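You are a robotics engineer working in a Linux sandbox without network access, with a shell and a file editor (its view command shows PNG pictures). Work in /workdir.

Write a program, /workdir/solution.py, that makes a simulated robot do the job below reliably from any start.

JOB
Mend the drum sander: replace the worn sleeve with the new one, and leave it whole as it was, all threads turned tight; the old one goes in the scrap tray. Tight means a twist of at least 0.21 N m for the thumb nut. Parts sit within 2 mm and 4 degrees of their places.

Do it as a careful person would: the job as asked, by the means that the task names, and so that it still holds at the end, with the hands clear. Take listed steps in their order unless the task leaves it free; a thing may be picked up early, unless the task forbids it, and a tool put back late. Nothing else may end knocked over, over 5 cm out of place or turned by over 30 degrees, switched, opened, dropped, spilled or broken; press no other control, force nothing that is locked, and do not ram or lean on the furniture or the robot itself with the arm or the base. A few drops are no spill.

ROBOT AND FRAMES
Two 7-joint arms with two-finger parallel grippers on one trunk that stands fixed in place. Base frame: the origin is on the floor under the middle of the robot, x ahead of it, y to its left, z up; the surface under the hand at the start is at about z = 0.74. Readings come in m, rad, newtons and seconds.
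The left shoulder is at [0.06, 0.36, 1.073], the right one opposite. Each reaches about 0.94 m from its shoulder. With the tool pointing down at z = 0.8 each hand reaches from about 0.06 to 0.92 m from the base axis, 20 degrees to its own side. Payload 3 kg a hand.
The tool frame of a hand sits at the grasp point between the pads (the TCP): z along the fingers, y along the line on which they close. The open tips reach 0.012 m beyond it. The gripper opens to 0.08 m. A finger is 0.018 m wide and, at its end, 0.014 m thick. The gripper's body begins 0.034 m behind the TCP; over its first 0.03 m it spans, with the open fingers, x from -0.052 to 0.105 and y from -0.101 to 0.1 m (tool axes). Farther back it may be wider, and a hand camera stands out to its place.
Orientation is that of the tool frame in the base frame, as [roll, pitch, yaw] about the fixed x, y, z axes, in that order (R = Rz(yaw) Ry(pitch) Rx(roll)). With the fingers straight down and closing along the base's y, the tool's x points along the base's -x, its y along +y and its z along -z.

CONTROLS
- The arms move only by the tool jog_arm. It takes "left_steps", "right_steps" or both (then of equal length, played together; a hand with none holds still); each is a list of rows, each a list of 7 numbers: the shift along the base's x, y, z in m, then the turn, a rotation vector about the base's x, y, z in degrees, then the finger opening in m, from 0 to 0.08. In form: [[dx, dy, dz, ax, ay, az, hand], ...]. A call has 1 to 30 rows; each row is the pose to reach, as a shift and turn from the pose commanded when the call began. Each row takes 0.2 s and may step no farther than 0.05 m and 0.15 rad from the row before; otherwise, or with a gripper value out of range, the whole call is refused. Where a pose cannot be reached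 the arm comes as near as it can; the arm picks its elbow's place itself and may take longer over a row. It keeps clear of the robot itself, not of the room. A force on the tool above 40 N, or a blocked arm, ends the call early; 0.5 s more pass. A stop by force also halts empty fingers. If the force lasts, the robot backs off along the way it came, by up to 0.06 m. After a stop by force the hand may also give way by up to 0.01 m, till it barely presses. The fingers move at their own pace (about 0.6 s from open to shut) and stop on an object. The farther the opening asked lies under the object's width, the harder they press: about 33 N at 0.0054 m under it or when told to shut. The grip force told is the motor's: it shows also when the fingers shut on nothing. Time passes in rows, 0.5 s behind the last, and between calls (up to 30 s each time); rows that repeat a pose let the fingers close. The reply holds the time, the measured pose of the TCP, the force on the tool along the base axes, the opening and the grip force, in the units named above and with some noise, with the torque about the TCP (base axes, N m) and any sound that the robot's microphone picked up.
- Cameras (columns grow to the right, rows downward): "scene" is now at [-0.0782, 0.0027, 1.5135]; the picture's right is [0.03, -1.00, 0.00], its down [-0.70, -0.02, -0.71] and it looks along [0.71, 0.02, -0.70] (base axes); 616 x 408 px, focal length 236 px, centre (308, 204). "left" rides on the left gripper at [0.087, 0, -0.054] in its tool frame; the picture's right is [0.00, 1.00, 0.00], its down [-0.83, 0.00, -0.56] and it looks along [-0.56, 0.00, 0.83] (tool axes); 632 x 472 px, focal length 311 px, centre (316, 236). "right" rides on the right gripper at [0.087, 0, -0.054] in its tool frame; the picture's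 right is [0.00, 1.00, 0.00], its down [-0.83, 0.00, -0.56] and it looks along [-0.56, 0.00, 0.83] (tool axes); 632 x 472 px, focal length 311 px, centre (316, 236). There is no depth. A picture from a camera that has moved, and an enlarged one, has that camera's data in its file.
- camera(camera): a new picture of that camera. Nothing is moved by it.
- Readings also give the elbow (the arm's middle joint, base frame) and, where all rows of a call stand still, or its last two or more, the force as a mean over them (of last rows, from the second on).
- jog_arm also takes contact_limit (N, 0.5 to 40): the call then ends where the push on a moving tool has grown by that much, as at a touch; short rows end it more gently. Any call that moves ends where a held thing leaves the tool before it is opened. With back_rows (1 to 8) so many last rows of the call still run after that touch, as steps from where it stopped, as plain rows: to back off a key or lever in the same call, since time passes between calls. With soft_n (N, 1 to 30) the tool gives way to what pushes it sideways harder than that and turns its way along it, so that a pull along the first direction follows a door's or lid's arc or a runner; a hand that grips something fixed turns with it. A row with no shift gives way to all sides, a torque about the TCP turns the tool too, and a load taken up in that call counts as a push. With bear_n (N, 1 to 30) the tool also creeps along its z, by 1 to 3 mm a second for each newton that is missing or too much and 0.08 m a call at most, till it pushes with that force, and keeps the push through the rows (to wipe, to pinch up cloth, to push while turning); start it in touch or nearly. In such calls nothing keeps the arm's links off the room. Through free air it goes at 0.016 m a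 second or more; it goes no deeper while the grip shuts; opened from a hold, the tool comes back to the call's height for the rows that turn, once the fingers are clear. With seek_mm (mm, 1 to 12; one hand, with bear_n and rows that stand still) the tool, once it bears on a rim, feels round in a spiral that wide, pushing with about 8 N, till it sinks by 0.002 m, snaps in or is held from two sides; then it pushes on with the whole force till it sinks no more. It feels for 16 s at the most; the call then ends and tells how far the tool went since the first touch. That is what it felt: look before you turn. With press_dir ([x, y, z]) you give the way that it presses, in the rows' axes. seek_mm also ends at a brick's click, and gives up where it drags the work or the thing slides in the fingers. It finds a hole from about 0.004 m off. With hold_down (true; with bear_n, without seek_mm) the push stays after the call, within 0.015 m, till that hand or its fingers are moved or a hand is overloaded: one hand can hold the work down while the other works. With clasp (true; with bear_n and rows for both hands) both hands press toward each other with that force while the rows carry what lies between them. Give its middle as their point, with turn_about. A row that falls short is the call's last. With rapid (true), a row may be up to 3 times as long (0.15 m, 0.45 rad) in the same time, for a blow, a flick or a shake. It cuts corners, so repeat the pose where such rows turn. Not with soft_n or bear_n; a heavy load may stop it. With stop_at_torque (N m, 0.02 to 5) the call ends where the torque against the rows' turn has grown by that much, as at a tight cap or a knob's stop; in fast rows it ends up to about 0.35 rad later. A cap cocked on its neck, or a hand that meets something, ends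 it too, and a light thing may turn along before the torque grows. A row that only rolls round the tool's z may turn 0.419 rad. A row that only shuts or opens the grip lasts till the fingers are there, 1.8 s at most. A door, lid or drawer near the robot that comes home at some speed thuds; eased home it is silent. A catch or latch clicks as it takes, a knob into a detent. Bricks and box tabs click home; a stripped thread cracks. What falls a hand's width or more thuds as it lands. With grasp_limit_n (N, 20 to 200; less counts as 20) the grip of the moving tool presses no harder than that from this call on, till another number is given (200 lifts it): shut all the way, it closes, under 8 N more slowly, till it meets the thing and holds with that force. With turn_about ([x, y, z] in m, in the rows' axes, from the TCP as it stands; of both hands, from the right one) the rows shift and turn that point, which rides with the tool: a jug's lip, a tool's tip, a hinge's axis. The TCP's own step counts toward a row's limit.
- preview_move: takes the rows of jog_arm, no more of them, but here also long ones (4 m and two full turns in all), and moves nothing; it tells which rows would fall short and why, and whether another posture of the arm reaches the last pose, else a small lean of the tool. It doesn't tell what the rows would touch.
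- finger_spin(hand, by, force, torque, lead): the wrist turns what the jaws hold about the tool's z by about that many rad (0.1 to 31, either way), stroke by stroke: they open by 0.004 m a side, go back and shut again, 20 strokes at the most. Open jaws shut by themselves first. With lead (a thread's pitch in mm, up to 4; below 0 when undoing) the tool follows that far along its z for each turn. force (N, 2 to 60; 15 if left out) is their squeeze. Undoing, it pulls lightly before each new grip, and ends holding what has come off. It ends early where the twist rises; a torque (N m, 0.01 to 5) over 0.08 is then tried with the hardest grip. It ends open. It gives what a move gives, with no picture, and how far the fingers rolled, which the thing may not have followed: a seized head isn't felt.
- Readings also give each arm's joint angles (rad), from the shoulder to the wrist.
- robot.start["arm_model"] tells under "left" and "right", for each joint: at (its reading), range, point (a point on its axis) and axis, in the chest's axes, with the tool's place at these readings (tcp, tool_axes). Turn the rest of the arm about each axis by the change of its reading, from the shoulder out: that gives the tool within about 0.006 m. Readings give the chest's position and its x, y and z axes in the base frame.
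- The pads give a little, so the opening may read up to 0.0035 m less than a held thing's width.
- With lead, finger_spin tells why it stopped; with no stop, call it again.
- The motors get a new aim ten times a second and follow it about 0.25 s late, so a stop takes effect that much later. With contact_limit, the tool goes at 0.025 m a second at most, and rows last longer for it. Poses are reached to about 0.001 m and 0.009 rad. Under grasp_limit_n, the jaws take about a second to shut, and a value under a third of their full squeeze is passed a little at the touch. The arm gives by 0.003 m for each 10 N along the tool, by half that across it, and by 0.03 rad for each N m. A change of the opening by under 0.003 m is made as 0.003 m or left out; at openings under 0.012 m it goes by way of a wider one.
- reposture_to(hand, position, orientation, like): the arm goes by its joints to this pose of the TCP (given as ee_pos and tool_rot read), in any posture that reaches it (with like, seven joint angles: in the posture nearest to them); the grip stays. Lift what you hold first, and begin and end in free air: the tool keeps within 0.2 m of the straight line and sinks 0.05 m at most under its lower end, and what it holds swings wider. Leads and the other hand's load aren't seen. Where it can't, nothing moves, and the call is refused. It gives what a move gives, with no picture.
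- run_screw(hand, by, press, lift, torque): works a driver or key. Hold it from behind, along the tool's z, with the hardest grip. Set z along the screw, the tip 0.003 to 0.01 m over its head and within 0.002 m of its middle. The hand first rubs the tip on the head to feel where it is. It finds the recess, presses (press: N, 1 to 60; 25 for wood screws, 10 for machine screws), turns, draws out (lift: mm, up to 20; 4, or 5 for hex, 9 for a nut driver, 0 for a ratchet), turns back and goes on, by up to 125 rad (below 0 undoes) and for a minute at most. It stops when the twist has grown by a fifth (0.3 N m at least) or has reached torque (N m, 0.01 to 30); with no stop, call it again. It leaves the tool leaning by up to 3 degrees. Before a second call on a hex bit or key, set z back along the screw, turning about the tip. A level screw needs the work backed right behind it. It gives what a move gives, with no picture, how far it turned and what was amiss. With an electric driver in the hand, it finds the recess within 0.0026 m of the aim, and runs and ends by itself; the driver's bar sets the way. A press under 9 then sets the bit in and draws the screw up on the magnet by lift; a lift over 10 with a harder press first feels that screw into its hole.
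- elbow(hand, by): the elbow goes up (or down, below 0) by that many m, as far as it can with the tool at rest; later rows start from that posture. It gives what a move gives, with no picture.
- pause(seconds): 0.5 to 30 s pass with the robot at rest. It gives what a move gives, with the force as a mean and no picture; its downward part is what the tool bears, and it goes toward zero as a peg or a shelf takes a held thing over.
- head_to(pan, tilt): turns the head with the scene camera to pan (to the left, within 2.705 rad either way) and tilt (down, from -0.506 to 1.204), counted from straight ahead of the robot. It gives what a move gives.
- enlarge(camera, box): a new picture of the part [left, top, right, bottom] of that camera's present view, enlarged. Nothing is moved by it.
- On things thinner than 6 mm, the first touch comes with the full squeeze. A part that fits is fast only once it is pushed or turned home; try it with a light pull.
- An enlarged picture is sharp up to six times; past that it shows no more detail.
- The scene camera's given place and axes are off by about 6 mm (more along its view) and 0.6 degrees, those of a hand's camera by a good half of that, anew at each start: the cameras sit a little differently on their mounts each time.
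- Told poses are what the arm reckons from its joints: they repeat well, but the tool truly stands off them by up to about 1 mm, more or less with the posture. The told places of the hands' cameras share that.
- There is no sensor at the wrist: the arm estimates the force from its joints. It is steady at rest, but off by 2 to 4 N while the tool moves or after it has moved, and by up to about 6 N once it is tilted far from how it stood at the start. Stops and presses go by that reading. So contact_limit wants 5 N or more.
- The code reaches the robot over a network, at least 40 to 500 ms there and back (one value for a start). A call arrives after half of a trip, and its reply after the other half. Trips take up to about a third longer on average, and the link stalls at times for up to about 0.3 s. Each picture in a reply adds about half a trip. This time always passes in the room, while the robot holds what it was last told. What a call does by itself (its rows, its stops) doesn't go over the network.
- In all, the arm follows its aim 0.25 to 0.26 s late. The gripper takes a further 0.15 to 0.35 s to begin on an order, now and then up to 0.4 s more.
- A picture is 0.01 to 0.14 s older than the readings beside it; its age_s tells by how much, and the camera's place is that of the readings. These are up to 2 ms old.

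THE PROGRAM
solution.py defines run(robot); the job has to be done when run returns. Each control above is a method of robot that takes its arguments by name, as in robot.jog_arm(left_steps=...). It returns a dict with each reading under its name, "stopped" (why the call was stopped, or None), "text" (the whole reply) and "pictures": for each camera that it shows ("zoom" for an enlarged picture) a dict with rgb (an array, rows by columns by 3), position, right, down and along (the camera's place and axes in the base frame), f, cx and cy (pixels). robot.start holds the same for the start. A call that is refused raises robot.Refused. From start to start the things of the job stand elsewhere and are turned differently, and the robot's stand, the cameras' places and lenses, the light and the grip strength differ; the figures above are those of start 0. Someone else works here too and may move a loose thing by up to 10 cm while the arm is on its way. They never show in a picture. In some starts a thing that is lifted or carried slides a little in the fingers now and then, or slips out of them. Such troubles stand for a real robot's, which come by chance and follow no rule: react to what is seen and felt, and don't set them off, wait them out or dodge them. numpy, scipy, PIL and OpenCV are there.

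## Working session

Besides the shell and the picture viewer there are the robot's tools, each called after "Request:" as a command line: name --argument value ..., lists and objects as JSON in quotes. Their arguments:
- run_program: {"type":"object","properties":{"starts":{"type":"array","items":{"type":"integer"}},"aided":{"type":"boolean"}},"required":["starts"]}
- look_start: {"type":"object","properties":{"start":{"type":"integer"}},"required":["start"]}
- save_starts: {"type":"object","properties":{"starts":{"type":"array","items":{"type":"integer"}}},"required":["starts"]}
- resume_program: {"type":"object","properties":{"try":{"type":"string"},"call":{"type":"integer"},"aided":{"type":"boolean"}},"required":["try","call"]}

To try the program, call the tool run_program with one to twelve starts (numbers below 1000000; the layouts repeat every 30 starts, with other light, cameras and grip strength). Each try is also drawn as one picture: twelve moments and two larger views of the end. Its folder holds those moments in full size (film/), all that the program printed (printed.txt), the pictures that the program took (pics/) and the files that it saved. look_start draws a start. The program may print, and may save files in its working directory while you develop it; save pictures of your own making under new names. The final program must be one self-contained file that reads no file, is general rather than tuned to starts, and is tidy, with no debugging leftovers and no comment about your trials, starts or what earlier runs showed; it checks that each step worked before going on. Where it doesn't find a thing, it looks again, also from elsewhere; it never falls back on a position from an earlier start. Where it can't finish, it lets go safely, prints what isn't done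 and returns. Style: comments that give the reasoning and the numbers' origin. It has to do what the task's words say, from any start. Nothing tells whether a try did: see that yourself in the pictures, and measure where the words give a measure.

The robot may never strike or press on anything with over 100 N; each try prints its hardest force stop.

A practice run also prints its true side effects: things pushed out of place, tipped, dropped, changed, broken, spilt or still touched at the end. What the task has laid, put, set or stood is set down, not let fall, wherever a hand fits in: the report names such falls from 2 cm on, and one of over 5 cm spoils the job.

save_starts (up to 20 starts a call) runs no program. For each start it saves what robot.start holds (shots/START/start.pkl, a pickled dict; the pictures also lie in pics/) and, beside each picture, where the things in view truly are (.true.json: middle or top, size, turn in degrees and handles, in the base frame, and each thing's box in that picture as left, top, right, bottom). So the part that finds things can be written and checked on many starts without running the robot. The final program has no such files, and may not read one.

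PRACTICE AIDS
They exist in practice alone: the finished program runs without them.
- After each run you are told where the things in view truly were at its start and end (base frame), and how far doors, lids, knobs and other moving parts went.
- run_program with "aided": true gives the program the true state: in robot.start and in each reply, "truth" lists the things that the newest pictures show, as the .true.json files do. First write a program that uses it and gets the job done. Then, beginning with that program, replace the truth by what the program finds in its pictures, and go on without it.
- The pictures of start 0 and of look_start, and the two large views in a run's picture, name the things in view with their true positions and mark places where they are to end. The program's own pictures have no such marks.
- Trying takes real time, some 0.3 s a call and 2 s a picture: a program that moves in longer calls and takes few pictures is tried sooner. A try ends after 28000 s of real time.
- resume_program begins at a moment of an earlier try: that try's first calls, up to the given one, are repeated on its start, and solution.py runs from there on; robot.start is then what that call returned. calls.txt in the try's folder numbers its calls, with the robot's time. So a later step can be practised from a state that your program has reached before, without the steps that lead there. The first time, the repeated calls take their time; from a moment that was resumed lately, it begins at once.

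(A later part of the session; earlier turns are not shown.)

```bash
cd /workdir && ls && wc -l src/*.py && cat build.sh res.sh && cat src/vision.py
```

```text
bare_thumb.png
build.sh
dev.py
devhead.py
e1.py
ed.py
ev.sh
last.py
mkstate.py
pics
res.sh
runs
sheet.py
shots
solution.py
src
src_v1
start0
t1.py
t10.py
t11.py
t12.py
t13.py
t14.py
t15.py
t16.py
t2.py
t3.py
t4.py
t5.py
t6.py
t7.py
t8.py
t9.py
x_drop.py
x_inv.py
  221 src/bench.py
   84 src/devlog.py
  266 src/hand.py
  570 src/job.py
  127 src/parts.py
  324 src/vision.py
 1592 total
#!/bin/bash
cd /workdir
if [ "$1" = final ]; then cat src/vision.py src/parts.py src/hand.py src/bench.py src/job.py | grep -v '#DEV' > solution.py
else cat src/vision.py src/parts.py src/hand.py src/bench.py src/job.py src/devlog.py $1 > solution.py; fi
python -c "import ast;ast.parse(open('solution.py').read())"
#!/bin/bash
# res.sh RUN CALL [extra.py]: dev build that resumes with the program's state after that call
cd /workdir; (echo; echo "STATE = $(grep "^{'n': $2," runs/$1/states.txt | head -1)"; [ -n "$3" ] && cat $3) > /tmp/st.py; ./build.sh /tmp/st.py
"""Changes the sleeve of the drum sander.

The thumb nut and the clamp washer come off and are laid aside, the worn sleeve goes into the scrap
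tray, and the new sleeve, the washer and the nut go on, in the order that the sander's leaflet shows.

The bores pass the spindle with 0.4 mm to spare, while the cameras' told places are several mm off.
So each hand first measures its own camera's place, and everything is located by fitting the outline
of a solid model to the edges in enlarged pictures. Each step begins by looking where its part is;
so the same step also recovers a part that was moved, has slid in the fingers or has fallen.

Lengths are in m and angles in rad, unless they are named otherwise.
"""
from dataclasses import dataclass
from functools import lru_cache
from itertools import islice, product
from typing import Callable

import cv2
import numpy as np
from scipy.ndimage import maximum_filter1d
from scipy.spatial.transform import Rotation

UP = np.array([0.0, 0.0, 1.0])
DEG = np.pi / 180


# ---------------------------------------------------------------- Frames and solids

def turn(rotvec):
    return Rotation.from_rotvec(rotvec).as_matrix()


def tipped(tilt, heading):
    return turn(heading * UP) @ turn([0, tilt, 0])


def rotvec_of(matrix):
    return Rotation.from_matrix(matrix).as_rotvec()


def unit(v):
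    return v / (np.linalg.norm(v, axis=-1, keepdims=True) + 1e-12)


def wrapped(angle, period=2 * np.pi):
    return (angle + period / 2) % period - period / 2


def bend(source, target):
    """The shortest rotation vector that turns one unit vector into the other."""
    axis = np.cross(source, target)
    return unit(axis) * np.arctan2(np.linalg.norm(axis), source @ target)


def angle_between(a, b):
    return np.arccos(np.clip(a @ b, -1, 1))


class Pose:
    """A rigid frame: origin p and axes R (as columns)."""

    def __init__(self, p=(0, 0, 0), R=np.eye(3)):
        self.p, self.R = np.array(p, float), np.array(R, float)

    def __mul__(self, other):
        return Pose(self.outward(other.p), self.R @ other.R)

    def inverse(self):
        return Pose(-self.R.T @ self.p, self.R.T)

    def outward(self, points):
        return np.asarray(points) @ self.R.T + self.p

    def inward(self, points):
        return (np.asarray(points) - self.p) @ self.R

    def shifted(self, by):
        return Pose(self.p + by, self.R)

    def is_near(self, other, distance, angle):
        return np.linalg.norm(other.p - self.p) < distance and np.linalg.norm(rotvec_of(other.R @ self.R.T)) < angle


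class Prism:
    """A convex upright solid; a round one has many sides. A shape is a list of prisms.

    drawn names the edges that show on the real thing: its top, its foot and its silhouette's sides.
    """

    def __init__(self, corners, z0, z1, bore=0.0, drawn='top foot side'):
        self.corners, self.z0, self.z1 = np.array(corners, float), z0, z1
        self.bore, self.drawn = bore, drawn.split()
        self.facing = unit((np.roll(self.corners, -1, 0) - self.corners) @ [[0, -1], [1, 0]])
        self.normals = np.vstack([np.c_[self.facing, np.zeros(len(self.facing))], UP, -UP])
        self.limits = np.r_[np.sum(self.facing * self.corners, 1), z1, -z0]
        self.box = np.array([[*self.corners.min(0), z0], [*self.corners.max(0), z1]])

    def distance(self, points, most):
        """A lower bound on the points' distance from the solid, below 0 inside it, and no more than most."""
        near = points[np.all(np.abs(points - self.box.mean(0)) < np.ptp(self.box, axis=0) / 2 + most, 1)]
        return (near @ self.normals.T - self.limits).max(1).min(initial=most)

    def lines(self, eye):
        """The edges as pairs of end points, hidden ones included."""
        rings = [self.corners] + ([circle(self.bore)] if self.bore else [])
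        levels = [z for name, z in (('foot', self.z0), ('top', self.z1)) if name in self.drawn]
        lines = [([*a, z], [*b, z]) for r in rings for a, b in zip(r, np.roll(r, -1, 0)) for z in levels]
        if 'side' in self.drawn:
            front = np.sum((eye[:2] - self.corners) * self.facing, 1) > 0
            lines += [([*c, self.z0], [*c, self.z1]) for c in self.corners[front != np.roll(front, 1)]]
        return np.array(lines).reshape(-1, 2, 3)

    def hides(self, points, eye):
        """Whether the sight lines from the points to the eye pass through the solid."""
        room, rate = self.limits - 0.0001 - points @ self.normals.T, (eye - points) @ self.normals.T
        crossing = room / np.where(np.abs(rate) < 1e-12, 1e-12, rate)
        enters = np.where(rate < 0, crossing, 0).max(1).clip(min=0)
        return enters < np.where(rate >= 0, crossing, 1).min(1).clip(max=1)


def ring(radius, sides):
    """Corners of a polygon whose sides' middles lie on the circle."""
    angle = (np.arange(sides) + 0.5) * 2 * np.pi / sides
    return radius / np.cos(np.pi / sides) * np.c_[np.cos(angle), np.sin(angle)]


def circle(radius):
    return ring(radius, 48 if radius > 0.01 else 20)


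def cylinder(radius, z0, z1, at=(0, 0), **more):
    return Prism(circle(radius) + at, z0, z1, **more)


def block(x0, x1, y0, y1, z0, z1, **more):
    return Prism([(x0, y0), (x1, y0), (x1, y1), (x0, y1)], z0, z1, **more)


def hull(shape, pose, margin=0.0):
    """Points that enclose the shape with a margin all round."""
    corners = pose.outward([[*c, z] for solid in shape for c in solid.corners for z in (solid.z0, solid.z1)])
    return np.vstack([corners + margin * way for way in np.r_[np.eye(3), -np.eye(3)]]) if margin else corners


def hidden(points, eye, things):
    """Which points the things (pairs of shape and pose) hide from the eye."""
    behind = np.zeros(len(points), bool)
    for shape, pose in things:
        for solid in shape:
            behind |= solid.hides(pose.inward(points), pose.inward(eye))
    return behind


def grid(half_sizes, step):
    lines = [np.arange(-round(h / step), round(h / step) + 1) * step for h in half_sizes]
    return np.stack(np.meshgrid(*lines), -1).reshape(-1, len(lines))


# ---------------------------------------------------------------- Finding shapes in pictures

class View:
    """A picture with the frame of its camera (x right, y down, z along).

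    mount corrects the camera's told frame; screens are known things that may stand in the way.
    """

    def __init__(self, picture, mount=Pose(), screens=()):
        axes = np.column_stack([picture['right'], picture['down'], picture['along']])
        self.told = Pose(picture['position'], turn(rotvec_of(axes)))
        self.frame = self.told * mount
        self.f = picture['f']
        self.centre = np.array([picture['cx'], picture['cy']]) - 0.5
        self.rgb = cv2.GaussianBlur(np.asarray(picture['rgb'], np.float32), (0, 0), 1.0)
        self.size = np.array(self.rgb.shape[1::-1])
        self.screens = list(screens)
        self.fields = {}

    def project(self, points):
        q = self.frame.inward(points)
        return self.centre + self.f * q[..., :2] / q[..., 2:].clip(min=0.01)

    def on_level(self, pixels, z):
        rays = np.c_[(pixels - self.centre) / self.f, np.ones(len(pixels))] @ self.frame.R.T
        return self.frame.p + rays * (z - self.frame.p[2]) / rays[:, 2:].clip(max=-0.01)

    def covers(self, pixels, margin=2):
        return np.all((pixels > margin) & (pixels < self.size - 1 - margin), -1)

    def pixel_size(self, point):
        return max(self.frame.inward(point)[2], 0.01) / self.f

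    def box_around(self, points):
        """The part of the picture to enlarge so that it shows the points; sharp up to six times."""
        pixels = self.project(points)
        low, high = pixels.min(0), pixels.max(0)
        half = self.size / 2 * np.clip(np.max((high - low) / self.size), 1 / 6, 0.9)
        middle = np.clip((low + high) / 2, half, self.size - half)
        return [int(round(v)) for v in (*(middle - half), *(middle + half))]

    def edge_field(self, width):
        """The doubled angle of the colour gradient as a vector of length below 1.

        Doubling makes light-to-dark and dark-to-light alike, and the length saturates at a contrast
        of a few percent, so that neither the light nor the colour cast matters.
        """
        width = max(1, round(width))
        if width not in self.fields:
            smooth = cv2.GaussianBlur(self.rgb, (0, 0), 0.6 * width)
            gx, gy = (cv2.Sobel(smooth, -1, *d) * width / 8 for d in ((1, 0), (0, 1)))
            xx, xy, yy = (gx * gx).sum(2), (gx * gy).sum(2), (gy * gy).sum(2)
            faint = (1.0 + 0.02 * smooth.mean(2)) ** 2
            self.fields[width] = np.dstack([xx - yy, 2 * xy]) / (xx + yy + faint)[..., None]
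        return self.fields[width]


def sample(image, pixels):
    return cv2.remap(image, pixels.astype(np.float32), None, cv2.INTER_LINEAR)


def outline(shape, pose, view, spacing=0.003):
    """Points on the shape's visible edges and the edges' directions there, in the base frame."""
    eye = pose.inward(view.frame.p)
    lines = np.vstack([solid.lines(eye) for solid in shape])
    spans = lines[:, 1] - lines[:, 0]
    counts = np.rint(np.linalg.norm(spans, axis=1) / spacing).astype(int).clip(min=1)
    share = np.concatenate([(np.arange(n) + 0.5) / n for n in counts])
    spans = np.repeat(spans, counts, 0)
    points = np.repeat(lines[:, 0], counts, 0) + share[:, None] * spans
    seen = ~np.any([solid.hides(points, eye) for solid in shape], 0)
    return pose.outward(points[seen]), unit(spans[seen]) @ pose.R.T


def unscreened(view, points):
    return view.covers(view.project(points)) & ~hidden(points, view.frame.p, view.screens)


def normals_at(view, points, directions):
    return unit(view.project(points + 1e-4 * directions) - view.project(points)) @ [[0, 1], [-1, 0]]


def nearest_edges(view, pixels, normals, reach):
    """For each pixel: how far along its normal the likeliest edge lies, and how clear that is (0 to 1)."""
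    steps = np.arange(-reach - 2, reach + 3)
    line = pixels[:, None] + steps[None, :, None] * normals[:, None]
    sideways = (normals @ [[0, 1], [-1, 0]])[:, None]
    profile = np.mean([sample(view.rgb, (line + s * sideways).clip(0, view.size - 1)) for s in (-2, 0, 2)], 0)
    slope = np.linalg.norm(profile[:, 2:] - profile[:, :-2], axis=2)
    before, here, after = slope[:, :-2], slope[:, 1:-1], slope[:, 2:]
    contrast = here / (2.0 + 0.03 * profile[:, 2:-2].mean(2)) * (here >= before) * (here >= after)
    best = np.argmax(np.log1p(contrast ** 2) * np.exp(-(steps[2:-2] / reach) ** 2), 1)
    before, here, after, contrast = (a[np.arange(len(best)), best] for a in (before, here, after, contrast))
    between = 0.5 * (after - before) / (2 * here - before - after + 1e-6)
    return best - reach + between.clip(-0.5, 0.5), contrast ** 2 / (1 + contrast ** 2)


def fit(shape, pose, views, slack, axes=np.eye(3), mount_slack=None, reach=0.002, play=0.0):
    """Pulls the shape's outline onto the edges in the views, by damped and weighted least squares.

    slack tells how far the pose may be off: three shifts along the axes, three turns about its own.
    With mount_slack the camera's place on its mount is fitted as well, and the views are corrected.
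    Returns the pose and its match: the share of the outline that lies on a clear edge, within 1.5 px
    or, for a shape of several parts, within the play between them.
    """
    free = 6 if mount_slack is None else 12
    prior = 1 / np.r_[slack, mount_slack if mount_slack is not None else []] ** 2
    moved = np.zeros(free)
    for narrowing in (1, 1, 0.7, 0.5, 0.3, 0.2, 0.1, 0.1):
        matrix, pull, matches = np.diag(prior), -prior * moved, []
        for view in views:
            points, directions = outline(shape, pose, view, 0.002)
            seen = unscreened(view, points)
            if seen.sum() <= 0.4 * len(seen):  # A small piece of an outline matches anywhere.
                return pose, 0.0
            points, directions = points[seen], directions[seen]
            normals = normals_at(view, points, directions)
            pixel = view.pixel_size(points.mean(0))
            tolerance = max(1.5, play / pixel)
            span = round(max(2 * tolerance, reach * narrowing / pixel))
            miss, clear = nearest_edges(view, view.project(points), normals, span)
            # How fast each point crosses its edge as the pose, or the camera, shifts and turns.
            q = view.frame.inward(points)
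            rate = view.f / q[:, 2:] * np.c_[normals, -np.sum(normals * q[:, :2], 1) / q[:, 2]]
            in_base = rate @ view.frame.R.T
            turning = np.cross(points - pose.p, in_base) @ pose.R
            rows = np.c_[in_base @ axes, turning, -rate, -np.cross(q, rate)][:, :free]
            weight = clear / (1 + (miss / (0.35 * span)) ** 2) ** 2 / span ** 2
            matrix += rows.T @ (weight[:, None] * rows)
            pull += rows.T @ (weight * miss)
            matches.append(np.mean(clear * (np.abs(miss) < tolerance)))
        step = np.linalg.solve(matrix, pull)
        moved += step
        pose = Pose(pose.p + axes @ step[:3], pose.R @ turn(step[3:6]))
        if free == 12:
            for view in views:
                view.frame = view.frame * Pose(step[6:9], turn(step[9:]))
    return pose, float(np.mean(matches))


def sweep(shape, pose, view, shifts, step):
    """How well the shape's outline lies along edges of the view, for each shift of the pose."""
    points, directions = outline(shape, pose, view, 0.004)
    normals = normals_at(view, points, directions)
    doubled = np.c_[normals[:, 0] ** 2 - normals[:, 1] ** 2, 2 * normals[:, 0] * normals[:, 1]]
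    field = view.edge_field(0.7 * step / view.pixel_size(pose.p))
    return np.einsum('knc,nc->k', sample(field, view.project(points + shifts[:, None])), doubled) / len(points)


def peaks(scores, places, apart, count):
    """Indices of the best scores whose places are apart from each other."""
    scores, found = scores.copy(), []
    while len(found) < count and scores.max() > 0:
        found.append(np.argmax(scores))
        scores[np.linalg.norm(places - places[found[-1]], axis=1) < apart] = 0
    return found


def locate(shape, guesses, view, spread, slack, axes=np.eye(3), step=0.0015, count=4, play=0.0):
    """The best pose within spread of any of the guesses, and its match."""
    shifts = grid(spread, step) @ axes.T
    scores = np.array([sweep(shape, guess, view, shifts, step) for guess in guesses])
    best = peaks(scores.max(0), shifts, 2.5 * step, count)
    starts = [guesses[scores[:, i].argmax()].shifted(shifts[i]) for i in best]
    fits = [fit(shape, start, [view], slack, axes, reach=1.3 * step, play=play) for start in starts]
    return max(fits, key=lambda result: result[1], default=(guesses[0], 0.0))
```

```bash
cd /workdir && cat src/parts.py src/hand.py
```

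```text
# ---------------------------------------------------------------- The sander and its parts
# Sizes are measured in enlarged pictures. The sander's frame lies on the spindle's axis at the
# sleeve's seat, with x toward the motor; a part's frame lies on its axis at its lower face.

BENCH_Z = 0.74          # As the task gives it; the hands then feel the true height.
SEAT = 0.056            # The seat's height over the bench.
TABLE_TOP = -0.004
DRUM_TOP = 0.069
STUD_TOP = 0.091
NUT_TOP = 0.095
TRAY_FLOOR = 0.004
PLAY = 0.0005           # How far a part may sit off the spindle's axis.
SPARE = 0.014           # The fingers open this much wider than a part.
PITCH = 1.25            # mm: the stud is 8 mm thick, and this is the pitch of M8.
TIGHT = 0.4             # N m: about twice the 0.21 asked for, since the wrist only estimates the twist.

# A hand camera matches a true part with 0.75 and more, and wood grain or shadows with under 0.5.
# The sander has faint edges, grey on grey, but so many that a false place stays under 0.35.
FAIR = 0.45
GOOD = 0.6
SURE = 0.75


def sleeve_shape(squash=0.0):
    oval = [1, 1 - squash / 0.0441]
    return [Prism(circle(0.02205) * oval, 0, 0.07), Prism(circle(0.0198) * oval, 0, 0.07, drawn='top foot')]


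def washer_shape(z=0.0):
    return [cylinder(0.02293, z, z + 0.005, bore=0.0044)]


def nut_shape(z=0.0):
    """A ten-sided knob on a round collar; the collar belongs downward."""
    return [Prism(ring(0.0152, 10), z + 0.006, z + 0.02, bore=0.0042), cylinder(0.009, z, z + 0.006, bore=0.0042)]


def spun(pose):
    """The pose at three turns within one facet of the nut."""
    return [pose * Pose(R=turn(angle * DEG * UP)) for angle in (0, 12, -12)]


STUD = [cylinder(0.00395, 0.075, 0.0895, drawn='side'), cylinder(0.003, 0.0895, STUD_TOP, drawn='top')]
FLANGE = [cylinder(0.0249, TABLE_TOP, 0, drawn='top')]
DRUM = [cylinder(0.0194, 0, 0.064, drawn='side foot'), cylinder(0.017, 0.064, DRUM_TOP, drawn='top')] + FLANGE + STUD
HOUSING = [block(-0.08, 0.08, -0.095, 0.095, -0.01, TABLE_TOP, drawn='top'),
           block(-0.07, 0.07, -0.085, 0.085, -SEAT, -0.01, drawn=''),
           cylinder(0.027, -SEAT, 0.072, at=(0.103, 0), drawn='top')]
STACK = sleeve_shape() + washer_shape(0.07) + nut_shape(0.075)
MOTOR_FINS = [cylinder(0.033, -SEAT, 0.05, at=(0.103, 0))]
# Generous boxes round the two leaflets that stand upright behind the sander, left and right of it.
LEAFLETS = [block(0.06, 0.33, 0.17, 0.62, -SEAT, 0.21), block(0.09, 0.30, -0.62, -0.175, -SEAT, 0.21)]
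TRAY = [block(-0.055, 0.055, -0.065, 0.065, 0, 0.03)]
TRAY_WALLS = ([block(x, x + 0.004, -0.065, 0.065, 0, 0.03) for x in (-0.055, 0.051)]
              + [block(-0.055, 0.055, y, y + 0.004, 0, 0.03) for y in (-0.065, 0.061)])


# Colours only tell where to look. In the wooden bench red is at most 1.5 times green, and blue lower still.
def is_red(rgb):
    return rgb[..., 0] > 1.7 * rgb[..., 1]


def is_blue(rgb):
    return (rgb[..., 2] > 1.3 * rgb[..., 0] + 3) & (rgb[..., 2] > 1.1 * rgb[..., 1])


def is_plain(rgb):
    return ~is_red(rgb) & ~is_blue(rgb)


def is_dark(rgb):
    return (rgb[..., 0] < 0.75 * np.percentile(rgb[..., 0], 70)) & is_plain(rgb)


@dataclass(frozen=True, eq=False)
class Part:
    name: str
    shape: list
    gripped: list       # Its shape between the shut fingers.
    beneath: list       # The spindle without this part and those above it.
    width: float
    height: float
    seat: float         # The height of its lower face on the spindle.
    mouth: float        # The height at which it enters the spindle.
    waist: float        # The height on the part at which the pads take it.
    squeeze: float      # N
    coloured: Callable
    rests: tuple        # The tilts, in degrees, at which it comes to rest on a flat top.

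    @property
    def sided(self):
        """Only the nut has facets and an upper end; the others are alike all round and either way up."""
        return self is NUT

    def spins(self, pose):
        return spun(pose) if self.sided else [pose]

    def middle(self, pose):
        return pose.outward(self.height / 2 * UP)

    def ends_up(self, pose):
        """The poses that stand for this one, leaving out a mere upside-down twin."""
        twin = pose * Pose(self.height * UP, turn([0, np.pi, 0]))
        return [pose] if self.sided else [p for p in (pose, twin) if p.R[2, 2] > -0.2]

    def opening(self, pose, tool):
        """How wide the fingers have to be to go round the part."""
        return np.ptp(hull(self.shape, pose) @ tool.R[:, 1]) + SPARE

    def resting(self, R):
        """The part in this attitude, with its middle over the origin and its lowest point at z = 0."""
        pose = Pose(R=R)
        return pose.shifted([*-self.middle(pose)[:2], -hull(self.shape, pose)[:, 2].min()])


NUT = Part('thumb nut', nut_shape(), nut_shape(), DRUM + sleeve_shape() + washer_shape(0.07), width=0.032, height=0.02,
           seat=0.075, mouth=STUD_TOP, waist=0.013, squeeze=35, coloured=is_dark, rests=(0, 180, 90, 45))
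WASHER = Part('clamp washer', washer_shape(), washer_shape(), DRUM + sleeve_shape(), width=0.046, height=0.005,
              seat=0.07, mouth=STUD_TOP, waist=0.0025, squeeze=35, coloured=is_plain, rests=(0,))
# A sleeve is a card tube. The least grip, 20 N, makes it 0.8 mm narrower, which is all its play on the
# drum; a harder one leaves a dent. It is taken deep in the fingers, so that it can slide and stay held.
WORN, NEW = (Part(name, sleeve_shape(), sleeve_shape(0.0008), DRUM, width=0.044, height=0.07,
                  seat=0.0, mouth=DRUM_TOP, waist=0.05, squeeze=20, coloured=colour, rests=(0, 90))
             for name, colour in (('worn sleeve', is_plain), ('new sleeve', is_red)))
SLEEVES = (WORN, NEW)


# ---------------------------------------------------------------- One hand

FINGERS_DOWN = np.diag([-1.0, 1.0, -1.0])
TIP = 0.012             # The fingertips beyond the TCP.
PALM = 0.03             # How far a thing may reach behind the TCP: the gripper's body begins at 0.034.
WIDEST = 0.08
REACH = 0.715           # From shoulder to wrist, a little short of the straight arm of the arm model.
STRIKE_SAFE = 0.01      # A downward row: in the 0.25 s that a stop takes, it adds under 45 N to the 40 N.
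# Turns toward the robot's middle, in degrees: what the last joint allows, and about the middle of that.
WORK_YAW = 45
YAWS = sorted(range(-75, 196, 15), key=lambda yaw: abs(yaw - WORK_YAW))


class Trouble(Exception):
    """A step did not work."""


def down(yaw):
    return turn(yaw * UP) @ FINGERS_DOWN


def lean_and_yaw(R):
    lean = bend(-UP, R[:, 2])
    return lean, rotvec_of(turn(-lean) @ R @ FINGERS_DOWN)[2]


def finger_screens(gap):
    """Boxes a little larger than the pads and shanks as the hand's camera sees them, in the tool frame."""
    return [block(-0.011, 0.011, *sorted([side * (gap / 2 + a), side * (gap / 2 + b)]), z0, z1)
            for side in (-1, 1) for a, b, z0, z1 in ((0.0, 0.022, -0.010, 0.013), (0.008, 0.045, -0.04, -0.002))]


def on_boxes(boxes, spacing):
    """Points on the faces of boxes, each given by its ranges in x, y and z."""
    points = []
    for box in boxes:
        lines = [np.linspace(a, b, int(abs(b - a) / spacing) + 2) for a, b in box]
        filled = np.stack(np.meshgrid(*lines), -1).reshape(-1, 3)
        points.append(filled[np.isclose(filled[:, :, None], box).any((1, 2))])
    return np.vstack(points)


@lru_cache
def gripper_points(gap):
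    """The gripper's body, camera and fingers in the tool frame, by the sizes the task gives."""
    boxes = [((-0.052, 0.04), (-0.101, 0.101), (-0.11, -0.032)), ((0.04, 0.105), (-0.03, 0.03), (-0.11, -0.032))]
    for side in (-1, 1):
        boxes += [((-0.009, 0.009), (side * gap / 2, side * (gap / 2 + 0.015)), (-0.005, TIP)),
                  ((-0.01, 0.01), (side * gap / 2, side * (gap / 2 + 0.03)), (-0.034, -0.012))]
    return on_boxes(boxes, 0.009)


# Boxes round the last three joints of the arm model, in the tool frame turned till x faces the shoulder.
WRIST_POINTS = on_boxes([((-0.06, 0.06), (-0.065, 0.065), (-0.3, -0.11)), ((0.03, 0.16), (-0.13, 0.13), (-0.3, -0.145))], 0.025)


class Hand:
    """An arm with its gripper and camera. Poses are those of the tool in the base frame."""

    def __init__(self, robot, side, readings):
        self.robot, self.side, self.readings = robot, side, readings
        self.inward = 1 if side == 'right' else -1
        self.shoulder = np.array([0.06, -0.36 * self.inward, 1.073])
        self.aim = self.pose            # The commanded pose, from which rows count.
        self.opening = min(self.gap, WIDEST)
        self.part = None                # What the fingers were shut on,
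        self.held = None                # and its pose in the tool frame.
        self.mount = Pose()
        self.lens = View(robot.camera(camera=side)['pictures'][side])
        self.camera = self.pose.inverse() * self.lens.told

    @property
    def pose(self):
        return Pose(self.readings[self.side + '_ee_pos'],
                    Rotation.from_euler('xyz', self.readings[self.side + '_tool_rot']).as_matrix())

    @property
    def gap(self):
        return self.readings[self.side + '_finger_gap']

    def upright(self, degrees=0):
        """Fingers down, turned by so much toward the robot's middle."""
        return down(degrees * DEG * self.inward)

    def note(self, reply):
        self.readings.update(reply)
        log(self, reply)  #DEV
        return reply['stopped']

    def rows(self, poses):
        rows, before = [], np.zeros(3)
        for pose in poses:
            turned = rotvec_of(pose.R @ self.aim.R.T)
            # Past half a turn the rotation vector has to go on growing, not flip over.
            before = min((turned, turned - 2 * np.pi * unit(turned)), key=lambda v: np.linalg.norm(v - before))
            rows.append([*map(float, pose.p - self.aim.p), *map(float, before / DEG), self.opening])
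        return {self.side + '_steps': rows}

    def jog(self, poses, **options):
        """Goes through the poses; returns why it ended early, or None."""
        for first in range(0, len(poses), 30):
            some = poses[first:first + 30]
            stopped = self.note(self.robot.jog_arm(**self.rows(some), **options))
            if not stopped and np.linalg.norm(self.pose.p - some[-1].p) > 0.01:
                stopped = 'the pose was not reached'
            if stopped:
                self.aim = self.pose
                return stopped
            self.aim = some[-1]
        return None

    def way(self, goal, step):
        """Poses on the straight way to the goal, eased at both ends and within the limits of a row."""
        (lean0, yaw0), (lean1, yaw1) = lean_and_yaw(self.aim.R), lean_and_yaw(goal.R)
        # Of the two ways round, take the one that ends nearer the middle of the last joint's range.
        to_middle = self.inward * (self.readings[self.side + '_joint angles'][6] + 0.785)
        swing = to_middle + wrapped(yaw1 - yaw0 - to_middle)
        turning = abs(swing) + np.linalg.norm(lean1 - lean0)
        count = int(max(np.linalg.norm(goal.p - self.aim.p) / step, turning / 0.105)) + 1
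        time = np.arange(1, count + 1) / count
        return [Pose(self.aim.p + s * (goal.p - self.aim.p), turn(lean0 + s * (lean1 - lean0)) @ down(yaw0 + s * swing))
                for s in time - 0.3 * np.sin(2 * np.pi * time) / (2 * np.pi)]

    def stretch(self, pose):
        """From the shoulder to the wrist, which the arm model has 0.207 behind the TCP and 0.088 aside."""
        x, y, z = pose.inward(self.shoulder)
        return np.hypot(np.hypot(x, y) - 0.088, z + 0.207)

    def points(self, pose, gap):
        """Points on the gripper and the wrist when the tool is at this pose."""
        x, y, _ = pose.inward(self.shoulder)
        return pose.outward(np.vstack([gripper_points(gap), WRIST_POINTS @ turn(np.arctan2(y, x) * UP).T]))

    def within_reach(self, pose):
        """The pose, drawn level toward the shoulder as far as the arm needs."""
        home = unit((self.shoulder - pose.p) * [1, 1, 0])
        return pose.shifted(1.2 * home * max(0, self.stretch(pose) - REACH + 0.002))

    def reaches(self, goal, z):
        """Whether the joints allow the way over to the goal at height z and down to it."""
        above = Pose([*goal.p[:2], z], goal.R)
        if max(self.stretch(above), self.stretch(goal)) > REACH:
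            return False
        poses = self.way(above, 0.05)[::-4][::-1] + [goal]
        text = self.robot.preview_move(**self.rows(poses))['text']
        if 'fall short' in text: dbg('preview', goal.p, len(poses), text[:200])  #DEV
        return 'fall short' not in text

    def follow(self, poses):
        if max(map(self.stretch, poses)) > REACH + 0.005:
            raise Trouble(f'a pose is beyond the reach of the {self.side} hand')
        stopped = self.jog(poses + poses[-1:])
        if stopped:
            raise Trouble(stopped)

    def move(self, goal, step=0.025):
        self.follow(self.way(goal, step))

    def feel(self, z, limit, step=0.002, along=UP):
        """Goes straight to height z unless something pushes back with limit newtons; tells whether it did."""
        shift = (z - self.aim.p[2]) * along / along[2]
        count = int(np.linalg.norm(shift) / step) + 1
        stopped = self.jog([self.aim.shifted(shift * (i + 1) / count) for i in range(count)], contact_limit=limit)
        if stopped and 'left the tool' in stopped:
            raise Trouble(stopped)
        return bool(stopped)

    def lower(self, z, limit, step=0.002):
        """Goes down till the hand bears on something expected at height z; returns how far above z that was.

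        The force reading drifts by up to 4 N in motion, so an early stop counts only when a second push
        gets no farther. It aims 4 mm lower, as the arm gives 3 mm for each 10 N.
        """
        last = np.inf
        while self.feel(z - 0.004, limit, step) and z + 0.002 < self.pose.p[2] < last - 0.001:
            last = self.pose.p[2]
        return self.pose.p[2] - z

    def touch(self, depth):
        """The height at which the fingertips meet something, felt twice alike."""
        lowest, last = self.aim.p[2] - depth, np.inf
        for _ in range(6):
            if not self.feel(lowest, 6, 0.001):
                break
            if abs(self.pose.p[2] - last) < 0.0008:
                return self.pose.p[2] - TIP
            last = self.pose.p[2]
            self.move(self.aim.shifted(0.002 * UP))
        raise Trouble('nothing was felt under the hand')

    def settle(self, goal):
        """Takes up the millimetre by which the arm may stop short of a pose."""
        for _ in range(3):
            miss = goal.p - self.pose.p
            if np.linalg.norm(miss) < 0.0005:
                break
            self.jog([self.aim.shifted(0.7 * miss)] * 2)

    def shut(self, part, pose):
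        self.opening, self.part, self.held = 0.0, part, self.pose.inverse() * pose
        self.jog([self.aim] * 3, grasp_limit_n=part.squeeze)
        self.check_held()

    def check_held(self):
        # The pads give, so the gap reads up to 3.5 mm under the part's width.
        if self.gap < 0.01 or (self.holds_across() and not -0.005 < self.gap - self.part.width < 0.003):
            raise Trouble(f'the {self.part.name} is not in the fingers')

    def release(self):
        self.opening, self.part = min(max(self.part.width, self.gap) + SPARE, WIDEST), None
        self.jog([self.aim] * 3)

    def spin(self, **how):
        """Turns what is between the jaws. They end open, or shut on what has come off its thread."""
        why = self.note(self.robot.finger_spin(hand=self.side, **how))
        self.aim = self.pose
        self.opening = 0.0 if self.readings[self.side + '_grip_force'] > 5 else float(np.clip(self.gap, 0, WIDEST))
        return why or ''

    def look(self, around=None, past_load=True):
        """A picture, enlarged to the points around if they are given."""
        screens = [(finger_screens(self.gap), self.pose)]
        if self.part and past_load:
            screens.append((self.part.shape, self.pose * self.held))
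        if around is None:
            return View(self.robot.camera(camera=self.side)['pictures'][self.side], self.mount, screens)
        self.lens.frame = self.pose * self.camera * self.mount
        reply = self.robot.enlarge(camera=self.side, box=self.lens.box_around(around))
        return View(reply['pictures']['zoom'], self.mount, screens)

    def see_load(self):
        """Measures anew how the part sits in the fingers; tells whether it could be made out.

        Between the pads a part can only slide along the tool's x and z and swing about its y.
        """
        self.check_held()
        if not self.holds_across():
            return False
        part, tool = self.part, self.pose
        for swings, out, spread, step in (([0], 0.0, 0.006, 0.001), (range(-48, 49, 8), 0.012, 0.02, 0.002)):
            guesses = [tool * Pose(out * UP, turn([0, swing * DEG, 0])) * squared(self.held) for swing in swings]
            view = self.look(np.vstack([hull(part.shape, guess, spread) for guess in guesses]), past_load=False)
            slack = [0.005, 0.001, 0.005, 0.01, 0.2, 1.0 if part.sided else 1e-6]
            pose, match = locate(part.gripped, [spin for guess in guesses for spin in part.spins(guess)], view,
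                                 [spread, step, spread], slack, tool.R, step)
            dbg('see_load', part.name, (tool.inverse() * pose).p, (tool.inverse() * pose).R[:2, 2] / DEG, round(match, 2), truth(part, pose))  #DEV
            if match > GOOD:
                self.held = squared(tool.inverse() * pose)
                return True
        return False

    def holds_across(self):
        return abs(self.held.R[1, 2]) < 0.15

    def holds_straight(self):
        """Whether the part is upright in the fingers, and not about to leave them at their tips."""
        return angle_between(self.held.R[:, 2], -UP) < 12 * DEG and self.held.p[2] < self.part.waist + 0.022


def squared(held):
    """A round part's pose in the tool frame, spun about its axis till its y lies along the tool's."""
    axis = held.R[:, 2]
    x = unit(np.cross([0, 1, 0], axis))
    return Pose(held.p, np.column_stack([x, np.cross(axis, x), axis]))
```

```bash
cd /workdir && cat src/bench.py
```

```text
# ---------------------------------------------------------------- What stands where

class Bench:
    """What has been seen on the bench, and where a hand fits in between."""

    def __init__(self, sander):
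        self.sander = sander
        self.tray = None
        self.loose = {}     # The poses of the parts that lie on the bench.

    @property
    def z(self):
        return self.sander.p[2] - SEAT

    @property
    def clear_z(self):
        """Where the fingertips pass 2 cm over the tallest that can be there: a sleeve on top of the drum."""
        return self.sander.p[2] + DRUM_TOP + NEW.height + TIP + 0.02

    @property
    def area(self):
        """The middle and half sizes of the working area, which begins at the bench's edge 0.24 before the spindle."""
        return self.sander.p - [0.015, 0, SEAT], [0.22, 0.58]

    def in_tray(self, points):
        return self.tray is not None and np.all(np.abs(self.tray.inward(points)[..., :2]) < [0.051, 0.061], -1)

    def level(self, part, points):
        """The height of what the part would lie on under each point."""
        x, y, _ = self.sander.inward(points).T
        z = np.where((np.abs(x) < 0.08) & (np.abs(y) < 0.095), TABLE_TOP, -SEAT)
        z = np.where(np.hypot(x, y) < 0.022, max(part.seat, DRUM_TOP), z)
        return self.sander.p[2] + z + TRAY_FLOOR * self.in_tray(points)

    def others(self, part):
        """The things in the working area while this part is handled."""
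        things = [(other.shape, pose) for other, pose in self.loose.items() if other is not part]
        things.append((HOUSING + MOTOR_FINS + part.beneath, self.sander))
        return things + ([(TRAY_WALLS, self.tray)] if self.tray else [])

    def room(self, hand, tool, part, floor, opening=None):
        """How far the open hand keeps from all that rises over the floor; below 0 where it meets anything."""
        points = hand.points(tool, opening or part.width + SPARE)
        if points[:, 2].min() < self.z - 0.001:
            return -1.0
        room = 0.02     # More than this is no safer.
        for shape, pose in self.others(part) + [(LEAFLETS, self.sander)]:
            inside = pose.inward(points)
            for solid in shape:
                distance = solid.distance(inside, 0.02)
                if distance < -0.001 or (distance < room and hull([solid], pose)[:, 2].max() > floor + 0.002):
                    room = min(room, distance)
        return room

    def passes_leaflets(self, hand, way):
        swept = np.vstack([hand.points(Pose([*pose.p[:2], self.z], pose.R), 0.06) for pose in way])
        return all(leaflet.distance(self.sander.inward(swept), 0.01) > 0.003 for leaflet in LEAFLETS)

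    def low_way(self, hand, way):
        """The way, raised to pass 12 mm over all things but no higher, since a part that falls far rolls far."""
        way = [hand.aim] + way
        load = hull(hand.part.shape, hand.held, hand.part.height / 5)   # A long part can slide and still be held.
        solids = [hull([solid], pose, 0.012) for shape, pose in self.others(hand.part) for solid in shape]
        heights = []
        for pose in way:
            points = np.vstack([hand.points(pose, hand.part.width), pose.outward(load)])
            floor = np.full(len(points), self.z + 0.012)
            for corners in solids:
                over = np.all((points > corners.min(0))[:, :2] & (points < corners.max(0))[:, :2], 1)
                floor[over] = floor[over].clip(min=corners[:, 2].max())
            heights.append(pose.p[2] + np.max(floor - points[:, 2]))
        # It is up one row early and down one row late, and does not dip in between.
        heights = maximum_filter1d(heights, 3)
        heights[[0, -1]] = np.maximum(heights[[0, -1]], [way[0].p[2], way[-1].p[2]])
        heights = np.minimum(np.maximum.accumulate(heights), np.maximum.accumulate(heights[::-1])[::-1])
        poses = [hand.aim]
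        for pose, z in zip(way, heights):
            last = poses[-1]
            stair = last if z > last.p[2] else pose
            levels = np.linspace(last.p[2], z, int(abs(z - last.p[2]) / STRIKE_SAFE) + 2)[1:-1]
            poses += [Pose([*stair.p[:2], level], stair.R) for level in levels] + [Pose([*pose.p[:2], z], pose.R)]
        return poses[1:]

    def viewpoint(self, hand, part, point):
        """The upright hand over the point, turned as little as it takes to have room and a free view."""
        around = point + part.width / 2 * np.c_[ring(1, 8), np.zeros(8)]

        def merit(tool):
            blocked = hidden(around, (tool * hand.camera).p, self.others(part)).mean()
            return self.room(hand, tool, part, self.z) - 0.005 * blocked
        above = np.array([*point[:2], self.clear_z])
        return max((hand.within_reach(Pose(above, hand.upright(yaw)) * Pose([back, 0, 0]))
                    for back in (0, 0.1) for yaw in YAWS), key=merit)

    def grasps(self, hand, part, lying, leans=(0, 10, 20, 30, 40, 45), swings=range(0, 360, 15), least_room=0.003):
        """Tool poses that take the part, each with the part's pose, the best first.

        The best hand closes across the part's axis and leans toward its upper end, so that leaning the
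        other way will right it. Any other pinch only serves to get it out of a corner.
        """
        floor, found = hull(part.shape, lying)[:, 2].min(), []
        lifts = (0, 0.006) if part is NUT else (0,)     # Higher on the nut, the gripper's body clears the table.
        for pose, swing, lean, about, lift in product(part.ends_up(lying), swings, np.radians(leans), (0, np.pi), lifts):
            axis = pose.R[:, 2]
            heading = np.arctan2(axis[1], axis[0]) + swing * DEG
            R = tipped(lean, heading) @ down(about)
            rough = abs(R[:, 1] @ axis) > 0.12
            # The middle of the pads lies 3 mm beyond the TCP; their lowest corner stays 0.5 mm off the floor.
            place = (part.middle(pose) if rough else pose.outward(part.waist * UP)) - 0.003 * R[:, 2]
            place[2] = max(place[2], floor + 0.0005 + TIP * np.cos(lean) + 0.009 * np.sin(lean)) + lift
            tool = Pose(place, R)
            opening = round(part.opening(pose, tool), 3)
            yaw = 60 + wrapped(hand.inward * (heading + about) / DEG - 60, 360)
            if opening < WIDEST + 0.007 and min(YAWS) - 1 < yaw < max(YAWS) + 1:
                room = min(self.room(hand, tool * Pose(-back * UP), part, floor, min(opening, WIDEST)) for back in (0, 0.04))
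                if room > least_room:
                    # 5 degrees askew in the fingers weigh as much as 9 mm less room; the yaw only breaks ties.
                    cost = angle_between(axis, -R[:, 2]) - 10 * room + 30 * lift + abs(yaw - WORK_YAW) / 2000
                    found.append(((rough, cost), tool, pose))
        return [(tool, pose) for _, tool, pose in sorted(found, key=lambda grasp: grasp[0])]

    def landings(self, hand, places):
        """Tool poses that set the held part down at one of the places, each with the part's pose.

        Upright comes first, then tilts from which the part settles upright by itself; by their sizes the
        sleeves topple at 32 degrees and the nut at 37. Failing that it is laid on its side, such that a
        leaning hand can take it again, or else as it was taken.
        """
        part, grip = hand.part, hand.held.inverse()
        tilts = (0, 10, -10, 20, -20, 26, -26, 90, -90, 100, -100, 110, -110, 115, -115) if hand.holds_across() else ()
        as_taken = turn(-lean_and_yaw(hand.aim.R)[1] * UP) @ hand.aim.R @ hand.held.R
        for R, on_side in [(tipped(tilt * DEG, 0), abs(tilt) > 45) for tilt in tilts] + [(as_taken, False)]:
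            tool = part.resting(R) * grip
            hover = max(0, -hand.points(tool, part.width)[:, 2].min())     # The fingertips may arrive first.
            if angle_between(tool.R[:, 2], -UP) > 52 * DEG or hover > 0.008:
                continue
            for place, yaw in product(places, YAWS):
                pose = part.resting(turn(yaw * DEG * hand.inward * UP) @ R).shifted(place + hover * UP)
                if hand.stretch(pose * grip) > REACH - 0.01 or self.room(hand, pose * grip, part, place[2]) < 0.012:
                    continue
                if not on_side or self.grasps(hand, part, pose, [45], [0], 0.015):
                    yield pose * grip, pose

    def search(self, part, view, middle, spread, step, tilts):
        """The poses in which the view seems to show the part lying about, with their matches, the best first."""
        view.screens += self.others(part)
        places = middle + grid([*spread, 0], step)
        places[:, 2] = self.level(part, places)
        # The leaflets bear pictures of the parts.
        places = places[~hidden(places + 0.01 * UP, view.frame.p, [(LEAFLETS, self.sander)])]
        for other in self.loose.keys() - {part}:
            places = places[np.linalg.norm((places - other.middle(self.loose[other]))[:, :2], axis=1) > 0.015]
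        pixels = view.project(places + min(part.height, part.width) / 2 * UP)
        patch = int(np.clip(0.7 * part.width / view.pixel_size(middle), 3, 200))
        tint = cv2.blur(part.coloured(view.rgb).astype(np.float32), (patch, patch))
        places = places[view.covers(pixels) & (sample(tint, pixels[:, None])[:, 0] > 0.4)]
        if not len(places):
            return []
        # Which edges show depends on the line of sight, so the outline is drawn anew every 12 cm.
        tiles = (places - places.min(0))[:, :2] // 0.12 @ [1, 100]
        found = []
        for tilt in tilts:
            odd = tilt not in part.rests    # It would have to lean on something, so that takes more to believe.
            if odd and any(match > SURE for _, match in found):
                break
            yaws = range(0, 360, 15) if tilt % 180 else (0, 12, 24) if part.sided else (0,)
            guesses = [part.resting(tipped(tilt * DEG, yaw * DEG)) for yaw in yaws]
            scores = np.zeros((len(guesses), len(places)))
            for (row, guess), tile in product(enumerate(guesses), np.unique(tiles)):
                near = places[tiles == tile]
                scores[row, tiles == tile] = sweep(part.shape, guess.shifted(near.mean(0)), view, near - near.mean(0), step)
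            lift, rock = (0.002, 0.1) if tilt % 180 else (0.0005, 0.003)
            slack = [0.005, 0.005, lift, rock, rock, 1.0 if part.sided else 1e-6]
            for i in peaks(scores.max(0), places, 0.01, 5):
                pose, _ = fit(part.shape, guesses[scores[:, i].argmax()].shifted(places[i]), [view], slack, reach=0.004)
                pose, match = locate(part.shape, part.spins(pose), view, [step, step, 0], slack, step=step / 2, count=1)
                found.append((pose, match - 0.1 * odd))
        found.sort(key=lambda result: -result[1])
        dbg('search', part.name, [(part.middle(p).round(3).tolist(), round(angle_between(p.R[:, 2], UP) / DEG), round(m, 2)) for p, m in found[:3]], found and truth(part, found[0][0]))  #DEV
        best = []
        for pose, match in found:
            if match > GOOD and all(np.linalg.norm(part.middle(pose) - part.middle(p)) > 0.02 for p, _ in best):
                best.append((pose, match))
        return best

    def find_tray(self, view):
        """Looks for the tray at the largest blue patches of the view; tells whether it is there."""
        _, labels, stats, _ = cv2.connectedComponentsWithStats(is_blue(view.rgb).astype(np.uint8))
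        for label in 1 + np.argsort(-stats[1:, cv2.CC_STAT_AREA])[:3]:
            middle = np.median(view.on_level(np.argwhere(labels == label)[:, ::-1], self.z + 0.015), 0)
            guesses = [Pose([*middle[:2], self.z], turn(yaw * DEG * UP)) for yaw in range(-90, 90, 6)]
            pose, match = locate(TRAY, guesses, view, [0.06, 0.06, 0], [0.01, 0.01, 0.001, 1e-3, 1e-3, 0.2], step=0.004)
            dbg('tray', pose.p, rotvec_of(pose.R)[2] / DEG, round(match, 2))  #DEV
            if match > GOOD:
                self.tray = pose
                return True
        return False

    def bare_places(self, view, point, hands):
        """Places that show bare wood for 45 mm around and that the hands reach.

        The best are near the point, roomy, and far from the front edge, over which a fallen part might roll.
        """
        cell = 0.005
        places = grid([0.35, 0.35, 0], cell) + [*self.sander.p[:2], self.z]
        side = round(len(places) ** 0.5)
        # In logarithms a shadow shifts all three colours alike, while another material changes their ratios.
        colour = np.log(sample(view.rgb, view.project(places).reshape(side, side, 2)) + 5)
        warmth = colour[..., 0] - colour[..., 2]
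        change = colour - np.median(colour[warmth >= min(0.3, np.percentile(warmth, 80))], 0)
        bare = (np.ptp(change, axis=2) < 0.3) & (np.abs(change[..., 1]) < 0.5)
        free = cell * cv2.distanceTransform(cv2.medianBlur(bare.astype(np.uint8), 3), cv2.DIST_L2, 5).ravel()
        for part, pose in self.loose.items():
            free = np.minimum(free, np.linalg.norm(places - part.middle(pose), axis=1) - 0.03)
        forward = (self.sander.p[0] - 0.03 - places[:, 0]).clip(min=0)
        merit = 2 - np.linalg.norm((places - point)[:, :2], axis=1) + 2 * free.clip(max=0.08) - 20 * forward ** 2
        merit[(free < 0.045) | (forward > 0.15)] = 0
        return [place for place in places[peaks(merit, places, 0.03, 80)]
                if all(hand.stretch(Pose(place, down(0))) < REACH - 0.01 for hand in hands)]
```

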